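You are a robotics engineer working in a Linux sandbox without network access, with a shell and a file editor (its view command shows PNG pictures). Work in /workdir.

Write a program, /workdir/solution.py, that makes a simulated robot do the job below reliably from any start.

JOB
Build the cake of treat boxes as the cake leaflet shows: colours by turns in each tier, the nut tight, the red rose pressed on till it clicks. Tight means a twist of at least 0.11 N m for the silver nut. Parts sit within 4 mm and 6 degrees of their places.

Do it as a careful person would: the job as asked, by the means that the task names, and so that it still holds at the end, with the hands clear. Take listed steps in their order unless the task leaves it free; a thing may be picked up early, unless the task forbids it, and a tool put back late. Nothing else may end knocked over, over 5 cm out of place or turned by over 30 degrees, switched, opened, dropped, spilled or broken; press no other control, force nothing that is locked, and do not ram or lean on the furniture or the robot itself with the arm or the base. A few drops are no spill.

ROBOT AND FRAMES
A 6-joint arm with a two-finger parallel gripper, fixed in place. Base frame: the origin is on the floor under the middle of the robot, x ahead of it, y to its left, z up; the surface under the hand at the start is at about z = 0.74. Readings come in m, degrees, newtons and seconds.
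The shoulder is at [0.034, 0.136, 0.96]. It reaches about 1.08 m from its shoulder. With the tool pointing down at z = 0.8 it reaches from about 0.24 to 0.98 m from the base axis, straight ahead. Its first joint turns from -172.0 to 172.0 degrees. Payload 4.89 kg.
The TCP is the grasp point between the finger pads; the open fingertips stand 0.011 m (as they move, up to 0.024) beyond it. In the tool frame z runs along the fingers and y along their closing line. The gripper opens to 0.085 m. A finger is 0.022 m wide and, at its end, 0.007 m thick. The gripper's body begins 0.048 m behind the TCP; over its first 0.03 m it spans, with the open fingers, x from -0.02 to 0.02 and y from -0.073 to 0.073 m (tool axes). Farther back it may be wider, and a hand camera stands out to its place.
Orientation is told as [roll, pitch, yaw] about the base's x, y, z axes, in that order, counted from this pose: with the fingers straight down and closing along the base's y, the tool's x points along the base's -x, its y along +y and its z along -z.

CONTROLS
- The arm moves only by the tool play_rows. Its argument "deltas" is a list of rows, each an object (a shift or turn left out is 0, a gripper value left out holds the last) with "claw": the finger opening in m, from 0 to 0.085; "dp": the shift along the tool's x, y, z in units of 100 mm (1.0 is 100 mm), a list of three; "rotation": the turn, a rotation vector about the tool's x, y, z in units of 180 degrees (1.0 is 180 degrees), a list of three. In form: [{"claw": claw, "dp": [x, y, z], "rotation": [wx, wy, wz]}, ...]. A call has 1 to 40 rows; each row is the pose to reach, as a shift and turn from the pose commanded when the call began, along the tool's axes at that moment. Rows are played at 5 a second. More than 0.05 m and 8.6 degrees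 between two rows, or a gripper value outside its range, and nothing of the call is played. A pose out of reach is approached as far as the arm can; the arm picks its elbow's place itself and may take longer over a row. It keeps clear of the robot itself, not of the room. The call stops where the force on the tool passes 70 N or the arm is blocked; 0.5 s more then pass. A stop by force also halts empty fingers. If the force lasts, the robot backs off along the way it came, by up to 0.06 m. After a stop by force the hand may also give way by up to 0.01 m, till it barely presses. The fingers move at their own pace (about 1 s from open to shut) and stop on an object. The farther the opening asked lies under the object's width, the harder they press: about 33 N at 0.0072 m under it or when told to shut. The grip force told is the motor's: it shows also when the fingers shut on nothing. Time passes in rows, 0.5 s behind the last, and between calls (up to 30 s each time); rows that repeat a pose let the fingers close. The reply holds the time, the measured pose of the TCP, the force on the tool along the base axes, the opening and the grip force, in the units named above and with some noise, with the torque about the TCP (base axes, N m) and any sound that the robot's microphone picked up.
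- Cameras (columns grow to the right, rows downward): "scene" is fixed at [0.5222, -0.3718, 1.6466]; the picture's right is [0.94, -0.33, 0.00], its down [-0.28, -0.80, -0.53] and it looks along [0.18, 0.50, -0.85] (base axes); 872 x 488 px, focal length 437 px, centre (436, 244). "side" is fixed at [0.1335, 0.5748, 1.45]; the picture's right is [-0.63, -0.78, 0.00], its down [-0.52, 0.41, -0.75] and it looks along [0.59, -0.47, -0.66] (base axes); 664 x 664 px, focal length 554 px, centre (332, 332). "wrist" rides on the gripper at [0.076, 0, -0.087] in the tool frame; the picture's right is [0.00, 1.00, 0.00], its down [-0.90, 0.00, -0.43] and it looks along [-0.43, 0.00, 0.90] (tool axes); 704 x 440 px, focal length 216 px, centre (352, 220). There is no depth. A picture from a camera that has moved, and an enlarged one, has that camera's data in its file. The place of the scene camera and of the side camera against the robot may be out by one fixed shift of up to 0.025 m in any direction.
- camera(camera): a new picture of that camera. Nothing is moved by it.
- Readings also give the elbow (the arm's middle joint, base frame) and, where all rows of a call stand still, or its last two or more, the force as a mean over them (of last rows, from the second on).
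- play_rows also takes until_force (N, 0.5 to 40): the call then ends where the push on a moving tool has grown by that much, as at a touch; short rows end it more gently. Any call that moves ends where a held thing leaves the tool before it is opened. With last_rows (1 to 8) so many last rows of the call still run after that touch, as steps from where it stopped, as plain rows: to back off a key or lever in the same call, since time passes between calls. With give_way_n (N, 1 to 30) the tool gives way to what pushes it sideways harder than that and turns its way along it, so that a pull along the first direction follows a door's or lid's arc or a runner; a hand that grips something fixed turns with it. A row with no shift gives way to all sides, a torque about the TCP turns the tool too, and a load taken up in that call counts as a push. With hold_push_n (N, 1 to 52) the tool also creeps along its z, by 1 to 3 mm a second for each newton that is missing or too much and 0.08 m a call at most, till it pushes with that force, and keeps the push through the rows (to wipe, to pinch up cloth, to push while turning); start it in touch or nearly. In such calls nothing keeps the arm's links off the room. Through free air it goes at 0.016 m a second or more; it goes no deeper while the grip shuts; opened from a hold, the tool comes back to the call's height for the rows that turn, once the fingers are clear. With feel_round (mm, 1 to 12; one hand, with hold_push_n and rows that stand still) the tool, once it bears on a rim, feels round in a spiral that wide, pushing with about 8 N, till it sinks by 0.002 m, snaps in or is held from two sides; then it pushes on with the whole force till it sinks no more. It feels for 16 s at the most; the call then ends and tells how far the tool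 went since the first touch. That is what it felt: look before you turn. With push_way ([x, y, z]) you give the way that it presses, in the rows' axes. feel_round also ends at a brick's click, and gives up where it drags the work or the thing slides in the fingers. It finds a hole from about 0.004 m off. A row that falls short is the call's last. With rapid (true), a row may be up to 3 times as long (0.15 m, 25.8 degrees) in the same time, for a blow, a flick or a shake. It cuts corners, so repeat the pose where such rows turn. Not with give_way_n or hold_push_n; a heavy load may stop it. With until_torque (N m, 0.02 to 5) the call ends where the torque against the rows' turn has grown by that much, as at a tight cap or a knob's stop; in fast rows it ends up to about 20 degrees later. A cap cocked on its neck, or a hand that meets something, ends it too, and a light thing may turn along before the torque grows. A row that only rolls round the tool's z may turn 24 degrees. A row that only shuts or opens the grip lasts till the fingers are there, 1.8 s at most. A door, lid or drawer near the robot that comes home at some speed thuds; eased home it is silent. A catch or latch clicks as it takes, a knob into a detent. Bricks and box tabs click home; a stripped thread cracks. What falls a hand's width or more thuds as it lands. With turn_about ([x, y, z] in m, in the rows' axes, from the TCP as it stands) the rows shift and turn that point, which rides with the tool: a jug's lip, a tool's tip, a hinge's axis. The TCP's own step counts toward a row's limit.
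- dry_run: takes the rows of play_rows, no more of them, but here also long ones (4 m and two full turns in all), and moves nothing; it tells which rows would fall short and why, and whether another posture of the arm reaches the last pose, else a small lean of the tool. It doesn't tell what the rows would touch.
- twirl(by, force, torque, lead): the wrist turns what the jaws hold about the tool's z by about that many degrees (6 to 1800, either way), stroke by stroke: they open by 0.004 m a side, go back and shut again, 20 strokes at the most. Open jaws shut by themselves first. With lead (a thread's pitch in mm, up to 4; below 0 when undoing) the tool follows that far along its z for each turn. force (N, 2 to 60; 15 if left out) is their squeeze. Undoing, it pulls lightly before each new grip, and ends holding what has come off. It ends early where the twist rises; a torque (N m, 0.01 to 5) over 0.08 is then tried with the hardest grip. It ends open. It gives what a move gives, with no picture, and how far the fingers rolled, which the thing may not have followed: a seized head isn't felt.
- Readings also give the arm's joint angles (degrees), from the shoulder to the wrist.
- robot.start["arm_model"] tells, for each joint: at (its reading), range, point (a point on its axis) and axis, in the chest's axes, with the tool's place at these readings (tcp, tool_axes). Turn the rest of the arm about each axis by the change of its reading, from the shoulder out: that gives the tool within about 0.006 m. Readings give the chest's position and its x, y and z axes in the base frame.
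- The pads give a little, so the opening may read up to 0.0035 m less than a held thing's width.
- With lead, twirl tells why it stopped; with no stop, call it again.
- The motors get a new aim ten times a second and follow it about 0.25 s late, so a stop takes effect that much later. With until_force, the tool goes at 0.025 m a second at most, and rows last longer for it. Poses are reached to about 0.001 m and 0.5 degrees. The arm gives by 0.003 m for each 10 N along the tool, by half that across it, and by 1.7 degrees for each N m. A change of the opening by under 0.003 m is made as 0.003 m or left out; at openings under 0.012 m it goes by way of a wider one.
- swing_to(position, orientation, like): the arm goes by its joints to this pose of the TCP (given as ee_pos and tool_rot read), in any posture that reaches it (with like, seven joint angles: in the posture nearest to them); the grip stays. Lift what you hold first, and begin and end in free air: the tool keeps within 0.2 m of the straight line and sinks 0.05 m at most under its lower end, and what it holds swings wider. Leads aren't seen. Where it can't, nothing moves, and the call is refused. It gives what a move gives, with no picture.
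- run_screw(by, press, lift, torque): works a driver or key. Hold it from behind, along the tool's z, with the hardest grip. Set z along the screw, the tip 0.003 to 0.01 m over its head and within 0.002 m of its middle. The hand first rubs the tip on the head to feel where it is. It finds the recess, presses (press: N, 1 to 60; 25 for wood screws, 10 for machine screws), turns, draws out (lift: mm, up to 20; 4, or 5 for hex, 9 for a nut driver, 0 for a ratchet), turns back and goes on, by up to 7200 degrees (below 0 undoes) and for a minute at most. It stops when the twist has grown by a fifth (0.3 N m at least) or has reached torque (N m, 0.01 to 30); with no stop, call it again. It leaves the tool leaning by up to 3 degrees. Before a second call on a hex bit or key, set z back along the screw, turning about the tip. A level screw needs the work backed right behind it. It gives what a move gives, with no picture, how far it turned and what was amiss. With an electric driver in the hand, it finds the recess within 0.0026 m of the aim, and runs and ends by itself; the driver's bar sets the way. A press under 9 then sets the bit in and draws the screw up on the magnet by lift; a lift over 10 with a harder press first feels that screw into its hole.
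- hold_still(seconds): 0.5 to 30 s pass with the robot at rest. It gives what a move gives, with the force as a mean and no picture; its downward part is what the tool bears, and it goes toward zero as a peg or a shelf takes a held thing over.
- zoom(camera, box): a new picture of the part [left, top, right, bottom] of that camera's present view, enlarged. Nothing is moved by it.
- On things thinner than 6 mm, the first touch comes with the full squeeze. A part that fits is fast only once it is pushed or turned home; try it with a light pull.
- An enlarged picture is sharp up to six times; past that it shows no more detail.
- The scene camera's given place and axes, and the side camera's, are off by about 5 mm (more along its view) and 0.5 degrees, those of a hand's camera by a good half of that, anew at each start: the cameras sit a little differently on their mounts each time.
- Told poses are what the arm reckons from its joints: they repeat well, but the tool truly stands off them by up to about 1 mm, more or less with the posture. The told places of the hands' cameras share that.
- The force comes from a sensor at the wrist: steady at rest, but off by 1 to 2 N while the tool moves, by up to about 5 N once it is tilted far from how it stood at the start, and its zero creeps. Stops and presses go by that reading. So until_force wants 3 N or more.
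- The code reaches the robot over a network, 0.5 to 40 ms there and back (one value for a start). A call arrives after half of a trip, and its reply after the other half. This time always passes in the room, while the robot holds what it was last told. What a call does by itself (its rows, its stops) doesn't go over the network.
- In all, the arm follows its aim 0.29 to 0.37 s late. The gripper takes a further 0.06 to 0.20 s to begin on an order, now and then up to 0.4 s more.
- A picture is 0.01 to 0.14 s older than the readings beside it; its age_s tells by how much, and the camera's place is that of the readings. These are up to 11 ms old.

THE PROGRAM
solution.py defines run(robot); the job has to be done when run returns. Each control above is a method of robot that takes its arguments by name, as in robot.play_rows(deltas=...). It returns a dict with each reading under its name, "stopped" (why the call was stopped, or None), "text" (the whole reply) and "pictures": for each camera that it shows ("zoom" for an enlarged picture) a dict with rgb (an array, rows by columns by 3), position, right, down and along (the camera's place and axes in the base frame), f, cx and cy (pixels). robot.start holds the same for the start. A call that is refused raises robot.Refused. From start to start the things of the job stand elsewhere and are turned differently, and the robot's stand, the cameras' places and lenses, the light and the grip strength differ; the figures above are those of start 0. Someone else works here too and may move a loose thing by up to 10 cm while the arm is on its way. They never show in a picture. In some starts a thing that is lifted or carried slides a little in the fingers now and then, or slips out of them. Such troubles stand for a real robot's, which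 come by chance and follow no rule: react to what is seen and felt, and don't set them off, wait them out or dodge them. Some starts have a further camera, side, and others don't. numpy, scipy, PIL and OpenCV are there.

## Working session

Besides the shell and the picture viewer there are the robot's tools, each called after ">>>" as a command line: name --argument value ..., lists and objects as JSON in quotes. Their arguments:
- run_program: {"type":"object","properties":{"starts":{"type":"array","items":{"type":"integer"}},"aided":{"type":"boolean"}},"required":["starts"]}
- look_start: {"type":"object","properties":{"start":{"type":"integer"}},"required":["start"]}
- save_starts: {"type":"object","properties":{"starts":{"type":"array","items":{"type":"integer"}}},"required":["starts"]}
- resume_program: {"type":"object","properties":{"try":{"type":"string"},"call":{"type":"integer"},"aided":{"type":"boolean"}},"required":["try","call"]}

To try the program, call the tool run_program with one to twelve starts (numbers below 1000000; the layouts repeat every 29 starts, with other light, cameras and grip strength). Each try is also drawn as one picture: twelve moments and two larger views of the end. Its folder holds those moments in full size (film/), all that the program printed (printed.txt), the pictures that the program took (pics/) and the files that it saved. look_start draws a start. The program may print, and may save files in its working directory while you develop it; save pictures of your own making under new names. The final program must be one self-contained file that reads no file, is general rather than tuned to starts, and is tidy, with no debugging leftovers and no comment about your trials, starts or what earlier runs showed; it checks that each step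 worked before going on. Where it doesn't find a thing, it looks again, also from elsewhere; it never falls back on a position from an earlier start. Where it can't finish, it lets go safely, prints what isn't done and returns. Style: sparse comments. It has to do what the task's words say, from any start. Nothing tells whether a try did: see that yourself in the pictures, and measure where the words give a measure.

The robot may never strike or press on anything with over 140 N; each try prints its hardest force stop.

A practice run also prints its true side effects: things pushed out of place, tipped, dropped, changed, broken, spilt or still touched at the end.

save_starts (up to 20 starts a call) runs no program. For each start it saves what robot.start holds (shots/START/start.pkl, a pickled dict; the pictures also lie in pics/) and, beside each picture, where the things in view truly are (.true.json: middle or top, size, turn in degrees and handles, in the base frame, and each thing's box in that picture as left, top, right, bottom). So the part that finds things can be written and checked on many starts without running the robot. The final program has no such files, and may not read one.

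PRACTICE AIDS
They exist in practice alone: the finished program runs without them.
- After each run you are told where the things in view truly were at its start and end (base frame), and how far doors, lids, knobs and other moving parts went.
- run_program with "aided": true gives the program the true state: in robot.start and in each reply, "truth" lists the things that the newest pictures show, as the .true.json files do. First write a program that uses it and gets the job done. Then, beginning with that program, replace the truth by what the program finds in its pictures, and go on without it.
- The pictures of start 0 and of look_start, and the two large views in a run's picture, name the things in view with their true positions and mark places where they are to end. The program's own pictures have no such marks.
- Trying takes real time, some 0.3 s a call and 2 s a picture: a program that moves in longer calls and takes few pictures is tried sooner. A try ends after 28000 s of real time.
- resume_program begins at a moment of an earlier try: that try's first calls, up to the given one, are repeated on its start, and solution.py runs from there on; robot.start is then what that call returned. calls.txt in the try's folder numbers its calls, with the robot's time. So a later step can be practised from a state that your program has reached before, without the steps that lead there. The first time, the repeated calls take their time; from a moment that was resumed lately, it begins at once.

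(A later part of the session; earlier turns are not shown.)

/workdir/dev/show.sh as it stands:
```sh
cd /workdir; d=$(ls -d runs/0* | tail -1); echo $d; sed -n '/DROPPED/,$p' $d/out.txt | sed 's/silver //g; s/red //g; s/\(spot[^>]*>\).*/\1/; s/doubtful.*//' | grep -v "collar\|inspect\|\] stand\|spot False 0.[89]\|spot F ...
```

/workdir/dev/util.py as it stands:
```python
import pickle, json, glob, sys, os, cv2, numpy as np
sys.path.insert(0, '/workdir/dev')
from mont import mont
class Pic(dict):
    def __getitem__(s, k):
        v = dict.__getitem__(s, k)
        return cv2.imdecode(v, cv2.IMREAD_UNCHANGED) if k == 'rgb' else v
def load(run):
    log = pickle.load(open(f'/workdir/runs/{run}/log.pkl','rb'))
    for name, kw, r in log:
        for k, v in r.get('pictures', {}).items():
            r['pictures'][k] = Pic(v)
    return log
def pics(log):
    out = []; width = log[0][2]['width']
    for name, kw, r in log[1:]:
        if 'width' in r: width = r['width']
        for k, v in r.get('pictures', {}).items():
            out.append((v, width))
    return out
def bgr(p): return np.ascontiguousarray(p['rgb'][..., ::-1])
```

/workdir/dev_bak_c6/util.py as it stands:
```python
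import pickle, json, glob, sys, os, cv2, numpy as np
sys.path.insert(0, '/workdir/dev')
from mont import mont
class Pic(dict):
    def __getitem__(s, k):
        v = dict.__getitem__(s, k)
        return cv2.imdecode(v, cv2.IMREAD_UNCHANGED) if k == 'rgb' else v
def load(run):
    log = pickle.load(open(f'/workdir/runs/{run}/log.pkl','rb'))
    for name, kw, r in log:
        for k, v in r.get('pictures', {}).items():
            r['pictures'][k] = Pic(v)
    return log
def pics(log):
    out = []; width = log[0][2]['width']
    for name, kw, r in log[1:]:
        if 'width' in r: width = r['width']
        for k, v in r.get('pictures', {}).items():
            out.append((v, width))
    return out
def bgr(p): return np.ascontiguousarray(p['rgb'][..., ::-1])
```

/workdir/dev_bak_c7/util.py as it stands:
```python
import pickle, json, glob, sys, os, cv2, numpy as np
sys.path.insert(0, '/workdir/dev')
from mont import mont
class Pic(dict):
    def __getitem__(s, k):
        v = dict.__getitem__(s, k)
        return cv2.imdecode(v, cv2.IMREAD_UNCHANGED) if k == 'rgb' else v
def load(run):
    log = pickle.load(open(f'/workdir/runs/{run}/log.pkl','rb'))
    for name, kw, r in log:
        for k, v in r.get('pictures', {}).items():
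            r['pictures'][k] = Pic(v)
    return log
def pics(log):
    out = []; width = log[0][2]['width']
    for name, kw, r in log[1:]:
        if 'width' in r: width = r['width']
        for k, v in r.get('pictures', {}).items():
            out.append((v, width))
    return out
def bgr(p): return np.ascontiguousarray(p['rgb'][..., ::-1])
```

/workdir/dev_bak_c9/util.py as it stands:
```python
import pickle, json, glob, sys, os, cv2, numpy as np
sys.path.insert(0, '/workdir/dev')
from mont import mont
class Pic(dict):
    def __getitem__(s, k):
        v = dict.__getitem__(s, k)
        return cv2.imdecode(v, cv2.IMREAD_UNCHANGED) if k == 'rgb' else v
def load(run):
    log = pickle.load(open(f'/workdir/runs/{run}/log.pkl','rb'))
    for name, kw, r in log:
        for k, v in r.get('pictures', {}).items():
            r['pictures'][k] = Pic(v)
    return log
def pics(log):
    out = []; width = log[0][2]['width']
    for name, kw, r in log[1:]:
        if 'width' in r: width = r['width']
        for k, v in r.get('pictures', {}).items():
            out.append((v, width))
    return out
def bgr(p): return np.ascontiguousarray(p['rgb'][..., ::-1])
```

```bash
cd /workdir && sh dev/show.sh 170 70
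```

```text
runs/054_start55
[12 621s] DROPPED 75 200 130 0
Trying again: dropped.
[19 636s] check 0 <nut [695.8  82.  874.2] yaw -0 tilt 0 s 0.17> misfit 0.5
[27 656s] hunt 1 [<rose [518.2 -10.8 749.4] yaw -0 tilt 0 s 0.77>] [<nut [628.2  63.  823.2] yaw -1 tilt 4 s 0.29>]
[39 704s] stock missing [] odd [<nut [699.1 143.4 866.1] yaw 101 tilt 99 s 0.41>] 
[41 738s] spot False 0.61 [<nut [685.5 141.  863.9] yaw 8 tilt 81 s 0.61>
[43 743s] spot True 0.45 [<nut [685.7 140.3 864. ] yaw 7 tilt 81 s 0.48>
[45 748s] spot False 0.51 [<nut [685.9 141.2 864. ] yaw 10 tilt 81 s 0.51>
[47 751s] spot False 0.55 [<nut [699.5 143.  866.1] yaw -171 tilt 99 s 0.55>
[49 756s] spot True 0.52 [<nut [684.5 146.  863. ] yaw 86 tilt 82 s 0.52>
[52 766s] spot False 0.53 [<nut [698.9 145.4 864.9] yaw 178 tilt 98 s 0.53>
[54 774s] spot False 0.58 [<nut [685.3 147.5 864.2] yaw -3 tilt 77 s 0.58>
[56 779s] spot True 0.51 [<nut [685.2 147.6 863.3] yaw -4 tilt 76 s 0.57>
[59 791s] spot False 0.37 [<nut [685.3 147.6 863.2] yaw -1 tilt 76 s 0.48>
[61 795s] spot False 0.17 [<nut [697.7 145.4 867. ] yaw 178 tilt 103 s 0.17>
[63 800s] spot True 0.40 [<nut [691.6 126.1 865.7] yaw -125 tilt 79 s 0.40>
[65 806s] spot False 0.29 [<nut [680.  131.6 868.8] yaw -128 tilt 106 s 0.29>
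[67 809s] spot False 0.26 [<nut [680.6 133.5 871.2] yaw -124 tilt 112 s 0.26>
[69 814s] spot True 0.31 [<nut [682.2 131.9 863.4] yaw -120 tilt 93 s 0.31>
[71 821s] spot False 0.51 [<nut [497.1 479.4 755.4] yaw 94 tilt 82 s 0.51>
[73 826s] spot True 0.39 [<nut [496.3 489.9 750.6] yaw -2 tilt 83 s 0.46>
[75 831s] spot False 0.55 [<nut [496.7 477.7 752.3] yaw 1 tilt 97 s 0.55>
[77 834s] spot False 0.60 [<nut [496.6 478.  752.3] yaw 2 tilt 97 s 0.60>
[79 838s] spot True 0.36 [<nut [496.6 478.  752.3] yaw 2 tilt 97 s 0.49>
[81 844s] spot False 0.60 [<nut [926.6 267.5 761.3] yaw -175 tilt 90 s 0.60>
[83 848s] spot True 0.58 [<nut [908.6 245.  754.6] yaw 85 tilt 50 s 0.58>
[84 854s] STOPPED play_rows stopped in row 19: the arm was blocked (forearm on something outside); the commanded pose is now the measuone [0.8875, 0.2497, 0.8294] 0.0241
Trying again: the arm was stopped: stopped in row 19: the arm was blocked (forearm on something outside); the commanded pose is now the measuone.
[91 868s] check 0 <nut [696.   81.  874.8] yaw -0 tilt 0 s 0.22> misfit 0.6
[103 887s] stock missing [] odd [<nut [914.5 259.6 761.1] yaw -94 tilt 90 s 0.39>] 
[105 923s] spot False 0.56 [<nut [925.8 227.4 749.5] yaw 2 tilt 0 s 0.56>
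[107 928s] spot True 0.63 [<nut [912.7 226.4 763.7] yaw 89 tilt 69 s 0.63>
[108 932s] STOPPED play_rows stopped in row 10: the arm was blocked (forearm on something outside); the commanded pose is now the measuone [0.8909, 0.2308, 0.8402] 0.036
Trying again: the arm was stopped: stopped in row 10: the arm was blocked (forearm on something outside); the commanded pose is now the measuone.
[115 948s] check 0 <nut [695.7  81.3 874.7] yaw 0 tilt 0 s 0.19> misfit 0.3
[127 968s] stock missing [] odd [<nut [833.3 472.6 752.3] yaw 6 tilt 68 s 0.43>] 
[129 1004s] spot False 0.39 [<nut [820.5 487.9 761.3] yaw -5 tilt 90 s 0.39>
[131 1009s] spot True 0.22 [<nut [820.  487.6 761.2] yaw 2 tilt 90 s 0.29>
[133 1014s] spot False 0.44 [<nut [787.7 491.8 761.3] yaw -90 tilt 90 s 0.44>
[135 1017s] spot False 0.49 [<nut [787.9 491.9 761.3] yaw -90 tilt 90 s 0.49>
[137 1022s] spot True 0.38 [<nut [787.4 475.7 764. ] yaw -3 tilt 105 s 0.40>
[139 1026s] spot False 0.59 [<nut [723.2  53.  867.7] yaw -150 tilt 96 s 0.59>
[141 1031s] spot True 0.42 [<nut [715.4  46.5 856.8] yaw 26 tilt 78 s 0.42>
[143 1037s] spot False 0.56 [<nut [726.4  51.2 859.7] yaw -150 tilt 102 s 0.56>
[145 1040s] spot False 0.61 [<nut [726.   50.7 859.6] yaw -151 tilt 102 s 0.61>
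[147 1044s] spot True 0.34 [<nut [725.6  50.  857.4] yaw -66 tilt 90 s 0.44>
[149 1051s] spot False 0.36 [<nut [ 496.8 -352.8  761.3] yaw 87 tilt 90 s 0.36>
[151 1056s] spot True 0.29 [<nut [ 499.  -343.7  760.3] yaw -179 tilt 75 s 0.37>
[153 1061s] spot False 0.46 [<nut [ 394.9 -304.   763.6] yaw -29 tilt 116 s 0.46>
[155 1064s] spot False 0.05 [<nut [ 407.9 -307.3  759.9] yaw 151 tilt 84 s 0.05>
[157 1069s] spot False 0.64 [<nut [427.2 460.3 761.3] yaw -180 tilt 90 s 0.64>
[159 1074s] spot True 0.25 [<nut [425.6 455.5 756.2] yaw -91 tilt 45 s 0.35>
[161 1079s] spot False 0.58 [<nut [402.  498.2 762.3] yaw -180 tilt 93 s 0.58>
[163 1082s] spot False 0.71 [<nut [390.8 515.9 762. ] yaw -179 tilt 94 s 0.71>
[165 1086s] spot True 0.40 [<nut [390.7 515.9 761.9] yaw -180 tilt 94 s 0.58>
Trying again: no nut could be found and picked up.
[165 1086s] RESULT False
[165 1086s] end, cpu 296
```

View /workdir/runs/054_start55/film.png

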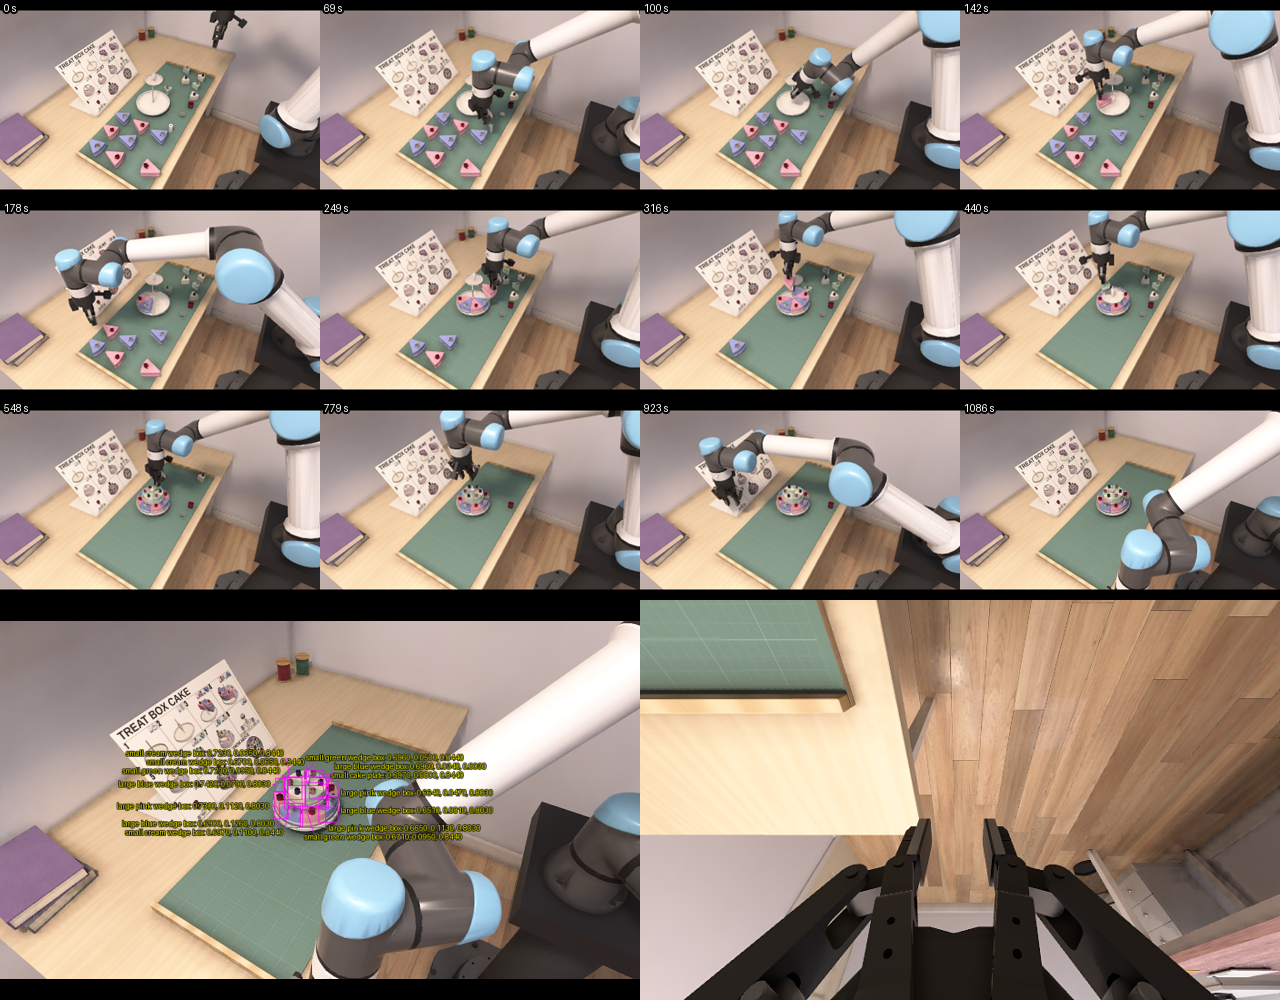

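```bash
cd /workdir && ls runs/054_start55 runs/054_start55/film; ls runs/054_start55/pics | head -60; cat dev/t_pics.py; sed -n 1,40p runs/054_start55/calls.txt | cut -c1-160
```

```text
runs/054_start55:
calls.txt
film
film.png
log.pkl
out.txt
pics
printed.txt
snaps.pkl
solution.py

runs/054_start55/film:
00_0s.png
01_69s.png
02_100s.png
03_142s.png
04_178s.png
05_249s.png
06_316s.png
07_440s.png
08_548s.png
09_779s.png
10_923s.png
11_1086s.png
360_zoom.json
360_zoom.png
362_zoom.json
362_zoom.png
364_zoom.json
364_zoom.png
369_zoom.json
369_zoom.png
378_zoom.json
378_zoom.png
380_zoom.json
380_zoom.png
384_zoom.json
384_zoom.png
387_zoom.json
387_zoom.png
389_zoom.json
389_zoom.png
392_zoom.json
392_zoom.png
394_zoom.json
394_zoom.png
396_zoom.json
396_zoom.png
398_zoom.json
398_zoom.png
400_zoom.json
400_zoom.png
402_zoom.json
402_zoom.png
405_zoom.json
405_zoom.png
407_zoom.json
407_zoom.png
409_zoom.json
409_zoom.png
411_zoom.json
411_zoom.png
413_zoom.json
413_zoom.png
416_zoom.json
416_zoom.png
418_zoom.json
418_zoom.png
421_zoom.json
421_zoom.png
424_zoom.json
424_zoom.png
426_zoom.json
426_zoom.png
428_zoom.json
428_zoom.png
430_zoom.json
430_zoom.png
432_zoom.json
432_zoom.png
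434_zoom.json
434_zoom.png
437_zoom.json
437_zoom.png
import sys,glob,cv2,numpy as np
sys.path.insert(0,'/workdir/dev')
from util import mont
run=sys.argv[1]; fs=sorted(glob.glob(f'/workdir/runs/{run}/pics/*.png'))
calls=[l.split() for l in open(f'/workdir/runs/{run}/calls.txt')]
pc=[int(c[0]) for c in calls if c[3] in('zoom','camera')]
fs=[f for f in fs if not f.split('/')[-1].startswith('000')]
fs=[f for f in fs if 'zoom' in f or 'wrist' in f]
print(len(fs),len(pc))
m=dict(zip(pc,fs)); a,b=int(sys.argv[2]),int(sys.argv[3]); ims=[]
for c in pc:
    if a<=c<=b:
        im=cv2.imread(m[c]); cv2.putText(im,f'{c}',(5,30),0,1,(0,255,255),2); ims.append(im); print(c,m[c].split('/')[-1],end='; ')
cv2.imwrite('/workdir/pics/m.png',mont(ims,int(sys.argv[4]),float(sys.argv[5])))
1 2.5 s play_rows
2 2.5 s camera
3 4.8 s play_rows
4 4.8 s zoom
5 7.1 s play_rows
6 7.1 s zoom
7 9.0 s play_rows
8 9.0 s zoom
9 11.3 s play_rows
10 11.4 s zoom
11 13.7 s play_rows
12 13.7 s zoom
13 15.6 s play_rows
14 15.6 s zoom
15 18.9 s play_rows
16 18.9 s zoom
17 24.7 s play_rows
18 24.7 s zoom
19 28.2 s play_rows
20 30.1 s play_rows
21 33.1 s play_rows
22 34.8 s play_rows
23 68.7 s play_rows
24 68.7 s zoom
25 71.7 s play_rows
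26 71.7 s zoom
27 74.6 s play_rows
28 75.9 s play_rows
29 78.0 s play_rows
30 78.0 s zoom
31 83.0 s play_rows
32 83.0 s zoom
33 83.1 s zoom
34 84.2 s play_rows
35 86.5 s play_rows
36 94.8 s play_rows
37 97.7 s play_rows
38 98.8 s play_rows
39 100.1 s play_rows
40 105.7 s play_rows
```

```bash
cd /workdir && python3 -c "
import cv2,numpy as np
a=[cv2.imread('runs/054_start55/film/'+f) for f in ('08_548s.png','09_779s.png','10_923s.png','11_1086s.png')]
print(a[0].shape)
h,w=a[0].shape[:2]
cv2.imwrite('pics/m.png',np.vstack([np.hstack(a[:2]),np.hstack(a[2:])]))
"; ls runs/054_start55/pics/*.png | wc -l; sed -n 318,365p runs/054_start55/calls.txt | tr '\n' ';'
```

```text
(400, 640, 3)
73
318 598.0 s zoom;319 603.2 s play_rows;320 603.2 s zoom;321 606.0 s play_rows;322 606.0 s zoom;323 608.6 s play_rows;324 610.6 s play_rows;325 612.7 s play_rows;326 612.7 s zoom;327 616.3 s play_rows;328 618.4 s play_rows;329 619.5 s play_rows;330 620.8 s play_rows;331 622.3 s hold_still;332 623.6 s play_rows;333 624.9 s play_rows;334 629.6 s play_rows;335 629.6 s zoom;336 636.2 s play_rows;337 636.2 s zoom;338 642.4 s play_rows;339 643.9 s play_rows;340 643.9 s zoom;341 650.1 s play_rows;342 651.8 s play_rows;343 651.8 s zoom;344 656.4 s play_rows;345 656.4 s zoom;346 688.7 s play_rows;347 688.7 s zoom;348 691.9 s play_rows;349 691.9 s zoom;350 694.6 s play_rows;351 694.6 s zoom;352 697.8 s play_rows;353 697.8 s zoom;354 701.0 s play_rows;355 701.0 s zoom;356 703.7 s play_rows;357 703.8 s zoom;358 738.0 s play_rows;359 738.1 s zoom;360 742.9 s play_rows;361 742.9 s zoom;362 748.3 s play_rows;363 748.4 s zoom;364 751.1 s play_rows;365 751.1 s zoom;
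```

View /workdir/pics/m.png

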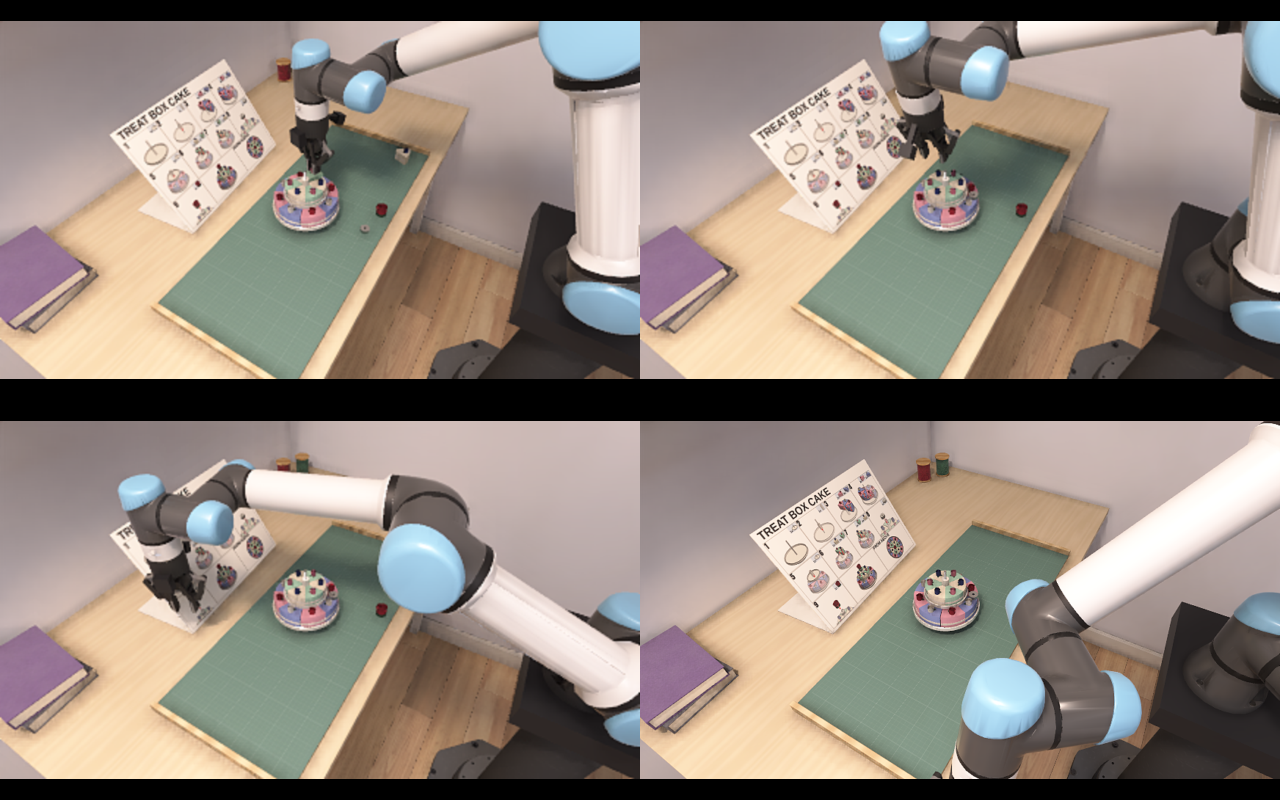

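```bash
cd /workdir && ls runs/054_start55/pics/*.png | sed 's/.*\///' | tr '\n' ' '; cat dev/hook.py; cat dev/snaps.py; cat dev/off79.py
```

```text
360_zoom.png 362_zoom.png 364_zoom.png 369_zoom.png 378_zoom.png 380_zoom.png 384_zoom.png 387_zoom.png 389_zoom.png 392_zoom.png 394_zoom.png 396_zoom.png 398_zoom.png 400_zoom.png 402_zoom.png 405_zoom.png 407_zoom.png 409_zoom.png 411_zoom.png 413_zoom.png 416_zoom.png 418_zoom.png 421_zoom.png 424_zoom.png 426_zoom.png 428_zoom.png 430_zoom.png 432_zoom.png 434_zoom.png 437_zoom.png 439_zoom.png 441_zoom.png 443_zoom.png 445_zoom.png 447_zoom.png 449_zoom.png 455_zoom.png 458_zoom.png 460_zoom.png 462_zoom.png 464_zoom.png 466_zoom.png 468_zoom.png 470_zoom.png 473_zoom.png 475_zoom.png 481_zoom.png 483_zoom.png 485_zoom.png 487_zoom.png 489_zoom.png 491_zoom.png 493_zoom.png 495_zoom.png 498_zoom.png 500_zoom.png 502_zoom.png 504_zoom.png 506_zoom.png 508_zoom.png 510_zoom.png 512_zoom.png 514_zoom.png 516_zoom.png 518_zoom.png 520_zoom.png 523_zoom.png 525_zoom.png 527_zoom.png 529_zoom.png 531_zoom.png 533_zoom.png 535_zoom.png 

import pickle as _pickle, time as _time, traceback as _tb
np.set_printoptions(precision=2, suppress=True, linewidth=200)
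Thing.__repr__ = lambda t: "<%s %s yaw %.0f tilt %.0f s %.2f>" % (t.kind.name, (t.pose[:3, 3] / MM).round(1), yaw(t.pose) / DEG, tilt(t.pose) / DEG, t.score)
_snaps = []
_spy = None
def note(*a):
    print("[%d %.0fs]" % (len(_spy._log) - 1, _spy._clock), *a)
def snap(view, things):
    _snaps.append((_spy._last_pic, view.lens.error.copy(), [(t.kind.name, t.pose.copy()) for t in things]))
Arm.force = property(lambda s: np.array([r for n, k, r in _spy._log if "contact_force" in r][-1]["contact_force"]))
class _Spy:
    def __init__(s, robot):
        s._r = robot; s.start = robot.start; s.Refused = robot.Refused; s._log = [("start", {}, s._pack(robot.start))]; s._clock = 0; s._last_pic = 0
    def _pack(s, r):
        r = dict(r)
        if "pictures" in r:
            r["pictures"] = {k: {a: (cv2.imencode(".png", b)[1] if a == "rgb" else b) for a, b in v.items()} for k, v in r["pictures"].items() if k in ("wrist", "zoom")}
        return r
    def __getattr__(s, name):
        fn = getattr(s._r, name)
        def call(**kw):
            r = fn(**kw); s._log.append((name, kw, s._pack(r))); s._clock = r.get("clock", s._clock)
            if r.get("pictures"): s._last_pic = len(s._log) - 1
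            if r.get("stopped") and "as much as was asked" not in r["stopped"]: note("STOPPED", name, r["stopped"], r.get("ee_pos"), r.get("width"))
            if r.get("heard"): note("SOUND", r["heard"])
            return r
        return call
_run = run
def run(robot):
    global _spy
    import sys; sys.stdout = open("out.txt", "w", buffering=1)
    _spy = _Spy(robot); t = _time.process_time()
    try:
        _run(_spy)
    except BaseException:
        print(_tb.format_exc())
    finally:
        note("end, cpu %.0f" % (_time.process_time() - t))
        _pickle.dump(_spy._log, open("log.pkl", "wb")); _pickle.dump(_snaps, open("snaps.pkl", "wb"))
exec(open('/workdir/dev/lib.py').read())
KINDS={k.name:k for k in (STAND,)+PARTS}
import re
def mountof(run):
    m=re.findall(r'mount \[([^\]]*)\]',open(f'/workdir/runs/{run}/out.txt').read())
    return frame(sum(np.array([float(v) for v in x.split()]) for x in m)*MM)@MOUNT if m else MOUNT
def viewat(log,i,lens):
    w=[r['width'] for n,k,r in log[:i+1] if 'width' in r][-1]
    p=list(log[i][2]['pictures'].values())[0]
    return View(p,w,lens),p
if __name__=='__main__':
    run=sys.argv[1]; log=load(run); snaps=pickle.load(open(f'/workdir/runs/{run}/snaps.pkl','rb'))
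    ims=[]
    for i in map(int,sys.argv[2].split(',')):
        lens=Lens(); lens.mount=mountof(run); S=[s for s in snaps if s[0]==i]
        if S: lens.error=S[0][1]
        v,p=viewat(log,i,lens)
        im=draw(v,p['rgb'],[Thing(KINDS[n],T) for n,T in S[-1][2]] if S else [])
        cv2.putText(im,str(i),(5,20),0,0.7,(0,255,255),2); ims.append(im)
    cv2.imwrite('/workdir/pics/m.png',mont(ims,int(sys.argv[3]),float(sys.argv[4])))
exec(open('/workdir/dev/off.py').read())
def picmap(run):
    fs=[f for f in sorted(glob.glob(f'/workdir/runs/{run}/pics/*.png')) if not f.split('/')[-1].startswith('000') and ('zoom' in f or 'wrist' in f)]
    pc=[int(l.split()[0]) for l in open(f'/workdir/runs/{run}/calls.txt') if l.split()[3] in('zoom','camera')]
    return dict(zip(pc,fs))
def ready(run,shot,upto=UPPER_TIER):
    f=f'/tmp/B_{run}.pkl'
    r=R(); r.start=pickle.load(open(f'/workdir/shots/{shot}/start.pkl','rb')); B=Baker(r); lens=B.arm.lens
    P=picmap(run); d=f'/workdir/runs/{run}'
    v,p=getview(P[2],lens); lens.mat=mat_colour(v)
    low, high = np.array([0.3, -0.5]), np.array([1.05, 0.6])
    st=Plan(v,low,high,0.75+RIM).propose(OUTLINE, grid(low, high, 3 * MM), [frame(0.75 * Z)], 1)[0].pose
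    vs=[getview(P[c],lens)[0] for c in range(4,19,2)]
    st=calibrate(st,vs,5*MM); st[2,3]=0.7497; st=calibrate(st,vs,0.1*MM)
    B.bench=b=Bench(st,vs[:6])
    for pl in [COLUMN_PLACE,*LOWER_TIER,PLATE_PLACE,*UPPER_TIER]: b.built[pl]=Thing(pl.kind,b.pose(pl))
    return B,P
```

```bash
cd /workdir && cat dev/p2_vis.py
```

```text
# ---------------------------------------------------------------- seeing

MOUNT = frame([76.3 * MM, 0.15 * MM, -86.8 * MM], rot(90 * DEG * Z) @ rot(-25.5 * DEG * X))  # camera in the tool frame
CELL = 1 * MM  # a pixel of a plan
BINS = 8  # edge directions in a plan
DARK = 8  # added to a pixel's values before their logarithm is taken
BURNT = np.log(250 + DARK)


def fingertip(opening):
    """How far the fingertips stand beyond the TCP."""
    return np.interp(opening, [0, 0.018, 0.03, 0.05, 0.07, 0.085], [0.024, 0.0243, 0.0235, 0.0212, 0.0163, 0.0111])


def hand_boxes(opening):
    """The fingers and the palm as ranges of x, y and z in the tool frame."""
    tip, y = fingertip(opening), opening / 2
    finger = [((-0.011, 0.011), (y, y + 0.007), (tip - 0.038, tip)),
              ((-0.011, 0.011), (y + 0.005, y + 0.014), (tip - 0.04, tip - 0.013)),
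              ((-0.018, 0.018), (y, y + 0.03), (-0.08, tip - 0.04))]
    palm = ((-0.02, 0.02), (-0.07, 0.07), (-0.08, -0.045))
    return finger + [(x, (-far, -near), z) for x, (near, far), z in finger] + [palm]


@functools.cache
def hand_points(millimetres):
    """Points on the surface of the hand and its camera at this opening."""
    body, camera = ((-0.04, 0.04), (-0.04, 0.04), (-0.29, -0.078)), ((0.04, 0.095), (-0.025, 0.025), (-0.125, -0.072))
    points = []
    for box in np.array(hand_boxes(millimetres * MM) + [body, camera]):
        step = 4 * MM if box[2, 1] > 0 else 10 * MM
        cloud = np.array(list(itertools.product(*[np.linspace(a, b, 2 + int((b - a) / step)) for a, b in box])))
        points.append(cloud[((cloud == box[:, 0]) | (cloud == box[:, 1])).any(1)])
    return np.vstack(points)


def chroma(logs):
    return logs[..., [0, 2]] - logs[..., 1:2]


def likeness(colour, logs, mat):
    """How well these pixels suit a colour, from 0 to 1, in a camera that shows the mat with this chroma."""
    low, high = np.array(COLOURS[colour], np.float32).reshape(2, 2).T + mat
    tints = chroma(logs)
    more = np.float32(-0.15 if colour == "mat" else 0.15) * (logs > BURNT)  # burnt out, a pixel suits any pale part
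    off = np.maximum(np.maximum(low - tints - more[..., [0, 2]], tints - more[..., 1:2] - high), 0)
    return np.exp(-0.5 * (off ** 2).sum(-1) / 0.035 ** 2)


def sample(image, uv):
    uv = uv.astype(np.float32)
    return cv2.remap(image, uv[..., 0], uv[..., 1], cv2.INTER_LINEAR)


class Lens:
    """What is known of the hand camera."""

    def __init__(self):
        self.mount = MOUNT  # where the pictures' data put it in the tool frame
        self.error = np.eye(4)  # how it truly stands off MOUNT
        self.mat = np.zeros(2, np.float32)  # the chroma with which it shows the mat


class View:
    """A picture of the hand camera."""

    def __init__(self, picture, opening, lens):
        self.lens, self.f = lens, picture["f"]
        self.centre = np.array([picture["cx"], picture["cy"]]) - 0.5
        axes = np.array([picture["right"], picture["down"], picture["along"]]).T
        self.tool = frame(picture["position"], rot(rotvec(axes))) @ inv(lens.mount)
        self.logs = np.log(cv2.GaussianBlur(np.asarray(picture["rgb"], np.float32), (0, 0), 0.8) + DARK)
        self.clear = np.zeros(self.logs.shape[:2], np.float32)
        self.clear[4:-4, 4:-4] = 1
        for box in hand_boxes(opening):
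            corners = apply(self.tool, np.array(list(itertools.product(*box))))
            hull = cv2.convexHull(self.project(corners).clip(-9999, 9999).astype(np.int32))
            cv2.fillConvexPoly(self.clear, hull, 0)
            cv2.polylines(self.clear, [hull], True, 0, 1 + int(self.f / 60))

    @property
    def camera(self):
        return self.tool @ self.lens.error @ MOUNT

    @property
    def eye(self):
        return self.camera[:3, 3]

    def pixels(self, points):
        return points[..., :2] / np.maximum(points[..., 2:], 1e-3) * self.f + self.centre

    def project(self, points):
        return self.pixels(apply(inv(self.camera), points))

    def on_level(self, uv, z):
        rays = np.c_[(uv - self.centre) / self.f, np.ones(len(uv))] @ self.camera[:3, :3].T
        return self.eye + rays * (z - self.eye[2]) / np.minimum(rays[:, 2:], -0.05)

    def shows(self, points, others=()):
        shown = sample(self.clear, self.project(points)[None])[0] > 0.99
        for other in others:
            shown &= ~other.hides(points, self.eye)
        return shown

    def masked(self):
        """The same view, showing only where the mat is."""
        other = copy.copy(self)
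        mat = likeness("mat", cv2.GaussianBlur(self.logs, (0, 0), 1), self.lens.mat)
        other.logs = np.dstack([4.8 - np.clip(2 * mat - 0.5, 0, 1)] * 3)
        return other

    def crossings(self, uv, normals, reach):
        """The picture's edges along these normals: offsets in pixels and strengths from 0 to 1."""
        steps = np.arange(-reach - 2, reach + 3)
        line = uv[:, None] + normals[:, None] * steps[:, None]
        tangents = (normals[:, ::-1] * [1, -1])[:, None]
        profile = sum(sample(self.logs, line + k * tangents) for k in (-1.5, 0, 1.5)) / 3
        # Halfway between the logarithm and plain brightness, so that blur shifts an edge little.
        slope = norm(profile[:, 2:] - profile[:, :-2], axis=2) * np.exp(0.7 * (profile[:, 1:-1].mean(2) - 4.8))
        before, peak, after = slope[:, :-2], slope[:, 1:-1], slope[:, 2:]
        is_peak = (peak >= before) & (peak > after) & (sample(self.clear, line[:, 2:-2]) > 0.99)
        offsets = steps[2:-2] + is_peak * 0.5 * (before - after) / np.minimum(before - 2 * peak + after, -1e-9)
        return offsets, is_peak * peak ** 2 / (peak ** 2 + 0.07 ** 2)


def seen_edges(kind, pose, view, others=()):
    """The part's edges that a view shows, with their pixels and normals."""
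    points, tangents, weights = kind.edges(apply(inv(pose), view.eye))
    if len(points):
        shown = view.shows(apply(pose, points), others)
        points, tangents, weights = points[shown], tangents[shown], weights[shown]
    uv = view.project(apply(pose, points))
    run = view.project(apply(pose, points + 1e-4 * tangents)) - uv
    return points, weights, uv, run[:, ::-1] * [1, -1] / (norm(run, axis=1, keepdims=True) + 1e-12)


def solve(kind, views, state, spread, reach, others=()):
    """Fits the numbers x for which state(x), a part's pose and the camera's error, lays its edges on the pictures'.

    spread is the doubt in each number beforehand, reach how far off an edge may lie.
    """
    x = np.zeros(len(spread))
    for blur in (reach, max(reach / 3, 0.5 * MM), 0.4 * MM):
        pose, error = state(x)
        nudged = [state(x + 1e-5 * e) for e in np.eye(len(x))]
        rows = []
        for view in views:
            view.lens.error = error
            points, weights, uv, normals = seen_edges(kind, pose, view, others)
            if len(points) < 8:
                continue
            pixel = norm(apply(pose, kind.middle) - view.eye) / view.f
            moved = np.array([view.pixels(apply(inv(view.tool @ e @ MOUNT) @ T, points)) for T, e in nudged])
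            slopes = ((moved - uv) * normals).sum(2).T * pixel / 1e-5
            offsets, strengths = view.crossings(uv, normals, int(np.ceil(2.2 * blur / pixel)) + 2)
            trust = weights / max(weights.sum(), 40) / (0.06 * MM + 0.1 * pixel) ** 2
            rows.append((slopes, offsets * pixel, strengths, trust, pixel))
        change = np.zeros(len(x))
        for width in blur * 0.8 ** np.arange(6):
            lhs, rhs = np.diag(spread ** -2.0), -x / spread ** 2
            for slopes, offsets, strengths, trust, pixel in rows:
                misses = offsets - (slopes @ change)[:, None]
                near = strengths * np.exp(-0.5 * (misses / max(width, 0.8 * pixel)) ** 2)
                total = near.sum(1) + 1e-9
                weighted = slopes.T * trust * total / (total + 0.2)
                lhs, rhs = lhs + weighted @ slopes, rhs + weighted @ ((near * offsets).sum(1) / total)
            change = np.linalg.solve(lhs, rhs)
        x = x + change
    pose, error = state(x)
    for view in views:
        view.lens.error = error
    return pose


def fit(kind, pose, views, shift=3 * MM, rise=2 * MM, lean=5 * DEG, spin=10 * DEG, reach=2 * MM, others=()):
    """The pose near this one that suits the views best."""
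    middle = apply(pose, kind.middle)
    error = views[0].lens.error

    def state(x):
        return frame(middle + x[:3], rot(x[3:])) @ shifted(pose, -middle), error

    return solve(kind, views, state, np.array([shift, shift, rise, lean, lean, spin]), reach, others)


def all_round(borne, weights, directions):
    """A mean of how well edges are borne out that stays low if they all run one way, as along the table's edge."""
    moments = weights[:, None] * directions[:, [0, 1, 0]] * directions[:, [0, 1, 1]]
    found, sought = [np.abs(m[..., 0] * m[..., 1] - m[..., 2] ** 2) for m in (borne @ moments, moments.sum(0))]
    return np.sqrt(found / (sought + 1e-9))


def agreement(kind, pose, views, others=()):
    """How far the views bear out the part's edges and its colours at this pose, each from 0 to 1."""
    edges, weight, colours = 0.0, 0.0, {}
    for view in views:
        points, weights, uv, normals = seen_edges(kind, pose, view, others)
        if len(points) < 8:
            continue
        pixel = norm(apply(pose, kind.middle) - view.eye) / view.f
        slack = max(0.9, (0.8 if kind is ROSE else 0.45) * MM / pixel)
        offsets, strengths = view.crossings(uv, normals, int(2 * slack) + 2)
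        borne = (np.sqrt(strengths) * np.exp(-0.5 * (offsets / slack) ** 4)).max(1)
        edges += weights.sum() * all_round(borne, weights, normals) if kind is NUT else weights @ borne
        weight += weights.sum()
        for colour, spots in kind.colours(pose, view.eye).items():
            suits = likeness(colour, sample(view.logs, view.project(spots)[None])[0], view.lens.mat)
            colours.setdefault(colour, []).extend(suits[view.shows(spots, others)])
    means = [np.mean(values) for values in colours.values() if len(values)]
    suits = np.prod(np.add(means, 0.02)) ** (1 / len(means)) if means else 0.8 * (kind is NUT)
    return edges / max(weight, 15), suits


class Plan:
    """A view redrawn as seen from straight above, for trying many poses at once."""

    def __init__(self, view, low, high, level):
        self.view, self.low, self.level = view, np.asarray(low), level
        x, y = np.meshgrid(*[np.arange(a, b, CELL) for a, b in zip(low, high)], indexing="ij")
        uv = view.project(np.dstack([x, y, np.full_like(x, level)]))
        shrink = CELL * view.f / norm(np.r_[np.add(low, high) / 2, level] - view.eye)
        self.logs = logs = sample(cv2.GaussianBlur(view.logs, (0, 0), max(0.3, 0.45 * shrink)), uv)
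        self.clear = cv2.erode((sample(view.clear, uv) > 0.99).astype(np.float32), np.ones((3, 3)), borderValue=0)
        bright = cv2.GaussianBlur(logs[..., 1], (0, 0), 1.5)
        paler = np.clip((bright - cv2.morphologyEx(bright, cv2.MORPH_OPEN, np.ones((55, 55)))) / 0.12 - 1, 0, 1)
        broad = cv2.morphologyEx(1 - likeness("mat", logs, view.lens.mat), cv2.MORPH_OPEN, np.ones((25, 25)))
        self.maps = {name: likeness(name, logs, view.lens.mat) * weight * self.clear
                     for name, weight in (("green", paler), ("steel", 1 - 0.4 * broad))}
        dx, dy = np.gradient(logs, axis=(0, 1))
        slopes = [norm(dx * np.cos(a) + dy * np.sin(a), axis=2) for a in np.arange(BINS) * np.pi / BINS]
        edges = []
        for k in range(BINS):
            clean = np.maximum(slopes[k] - 1.2 * slopes[k - BINS // 2], 0).astype(np.float32)
            edges.append(cv2.GaussianBlur(clean ** 2 / (clean ** 2 + 0.04 ** 2) * self.clear, (0, 0), 0.9))
        self.edges = np.array(edges)

    def colour(self, name):
        if name not in self.maps:
            self.maps[name] = likeness(name, self.logs, self.view.lens.mat) * self.clear
        return self.maps[name]

    def discount(self, things):
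        """Blanks the colours that these known parts account for."""
        for thing in things:
            for name, solid in itertools.product(thing.kind.patches, thing.kind.solids):
                index = self.index(np.zeros((1, 2)), apply(thing.pose, solid.corners))[0]
                outline = cv2.convexHull(np.c_[np.divmod(index, self.clear.shape[1])[::-1]].astype(np.int32))
                cv2.fillConvexPoly(self.colour(name), outline, 0)

    def index(self, places, points):
        """The flat pixel indices of these points when they are shifted to each of the places."""
        eye = self.view.eye
        scale = ((eye[2] - self.level) / (eye[2] - points[:, 2]) / CELL).astype(np.float32)
        rest = ((eye[:2] - self.low) / CELL + points[:, :2] * scale[:, None] + 0.5).astype(np.float32)
        places = (places - eye[:2]).astype(np.float32)
        i, j = [(places[:, k, None] * scale + rest[:, k]).astype(np.int32).clip(0, size - 1)
                for k, size in enumerate(self.clear.shape)]
        return i * self.clear.shape[1] + j

    def propose(self, kind, places, rests, most):
        """The likeliest poses of a part with its middle over one of the places, lying as one of rests does."""
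        level = (apply(rests[0], kind.middle)[2] + apply(rests[0], kind.corners)[:, 2].max()) / 2
        for name, size in zip(kind.colours(rests[0], 100 * Z), (1, int(2 * kind.radius / CELL))):
            near = cv2.dilate(cv2.blur(self.colour(name), (7, 7)), np.ones((size + 12, size + 12)))
            places = places[near.ravel()[self.index(places, level * Z[None])[:, 0]] > 0.3]
        if not len(places):
            return []
        rests = [shifted(rest, -apply(rest, kind.middle) * [1, 1, 0]) for rest in rests]
        scores = np.zeros((len(rests), len(places)), np.float32)
        for score, rest in zip(scores, rests):
            suits = [self.colour(name).ravel()[self.index(places, spots)].mean(1) + 0.02
                     for name, spots in kind.colours(rest, 100 * Z).items()]
            suits = np.prod(suits, 0) ** (1 / max(len(suits), 1)) * np.ones(len(places))
            hopeful = suits > 0.35
            points, tangents, weights = kind.edges(apply(inv(rest), 100 * Z))
            run = tangents @ rest[:3, :3].T
            bins = np.round((np.arctan2(run[:, 1], run[:, 0]) + np.pi / 2) / np.pi * BINS).astype(int) % BINS
            found = self.edges.ravel()[self.index(places[hopeful], apply(rest, points)) + bins * self.clear.size]
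            score[hopeful] = suits[hopeful] * all_round(found, weights, run)
        proposals = []
        while len(proposals) < most and scores.max() > 0.12:
            k, n = np.unravel_index(scores.argmax(), scores.shape)
            proposals.append(Thing(kind, shifted(rests[k], [*places[n], 0]), scores[k, n]))
            scores[:, norm(places - places[n], axis=1) < 0.012 + 0.3 * kind.radius] = 0
        return proposals


def grid(low, high, step=2 * MM):
    return np.dstack(np.meshgrid(*[np.arange(a, b, step) for a, b in zip(low, high)])).reshape(-1, 2)


def resting(kind, level, tipped, step=None):
    """The poses of a part that is tipped so and rests on this level, at every turn about the vertical."""
    step = step or (7.5 * DEG if kind.orbit or tipped[2, 2] ** 2 < 0.99 else 2 * np.pi)
    at = (level - (kind.corners @ tipped[2]).min()) * Z
    return [frame(at, rot(a * Z) @ tipped) for a in np.arange(0, 2 * np.pi - step / 2, step)]


def usual_rests(kind, level):
    """A part's poses standing and lying, in groups."""
    if kind.orbit:
        sides = [rot(swing(-normal)).T for normal in (*kind.solids[0].normals[[0, -4]], X)]
    else:
        sides = [rot(90 * DEG * Y)] * (kind is not PLATE)
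    return [resting(kind, level, tipped) for tipped in [np.eye(3), *sides]]


def odd_rests(kind, level):
    """A part's poses at every tilt, in groups."""
    groups = []
    for lean in np.arange(0, 91 if kind in (COLUMN, NUT) else 181, 22.5 if kind.orbit else 15) * DEG:
        count = max(1, round(14 * np.sin(lean))) if kind.orbit else 1
        groups += [resting(kind, level, rot(lean * flat(2 * np.pi * k / count)))[::2] for k in range(count)]
    return groups


def overlap(thing, others):
    """Whether the part would fill room that one of the others takes up."""
    inner = [0.4 * solid.corners.mean(0) + 0.6 * solid.corners[::5] for solid in thing.kind.solids]
    inner = apply(thing.pose, np.vstack(inner))
    return any(other.distance(inner).min() < 0 for other in others if apart(other.pose, thing.pose) < 0.16)


def exposure(thing, views, others):
    """The share of the part that the others leave uncovered in the view that shows it best."""
    points = apply(thing.pose, thing.kind.surface[::4])
    return max(view.shows(points, others).mean() for view in views)


def surest_first(things):
    return sorted(things, key=lambda thing: -thing.score)


def distinct(candidates, known):
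    """The surest of these parts that overlap neither each other nor known ones."""
    found = []
    for thing in surest_first(candidates):
        if not overlap(thing, known + found):
            found.append(thing)
    return found


def search(kind, plans, places, groups, known, most, views=None, guesses=()):
    """The parts of this kind that the plans show over these places, the surest first."""
    views = views or [plan.view for plan in plans]
    proposals = [thing for plan in plans for rests in groups for thing in plan.propose(kind, places, rests, most)]
    proposals = (thing.pose for thing in surest_first(proposals) if not overlap(thing, known))
    poses, candidates = [*guesses, *itertools.islice(proposals, 60)], []
    for pose in poses + [pose @ NUT_FLIP for pose in poses if kind is NUT and tilt(pose) > 60 * DEG]:
        others = [other for other in known if apart(other.pose, pose) < 0.2]
        for lean, rise, reach in ((0.01, 0.3, 1.5), (12, 5, 4), (12, 5, 2)):
            pose = fit(kind, pose, views, rise=rise * MM, lean=lean * DEG, reach=reach * MM, others=others)
            thing = Thing(kind, pose, np.prod(agreement(kind, pose, views, others)) - 0.2 * lean * DEG)
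            thing.score *= min(1, exposure(thing, views, others) / 0.6)
            candidates.append(thing)
            if thing.score > 0.9:
                break
    return distinct(candidates, known)


def collar_side(pose, views):
    """The nut's pose, turned over if the views show its collar on the other side."""
    other = fit(NUT, pose @ NUT_FLIP, views, 1 * MM, 1 * MM, 2 * DEG, reach=1 * MM)
    upturned, upright = sorted((pose, other), key=lambda T: T[2, 2])
    above, below = [agreement(COLLAR, T, views)[0] for T in (upturned, upright)]
    note("collar %.2f %.2f" % (above, below))
    return upturned if above > max(below, 0.38) else upright


def calibrate(pose, views, rise):
    """Finds the camera's error on its mount, and the large plate's pose, from views of the plate from several sides."""
    spread = np.array([5 * MM, 5 * MM, rise] + [5 * MM] * 3 + [0.3 * DEG] * 3)
    for kind, seen, reach in ((OUTLINE, [view.masked() for view in views], 8 * MM), (STAND, views, 1 * MM)):
        camera = views[0].lens.error @ MOUNT
        pose = solve(kind, seen, lambda x: (shifted(pose, x[:3]), camera @ frame(x[3:6], rot(x[6:])) @ inv(MOUNT)),
                     spread, reach)
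    return pose
```

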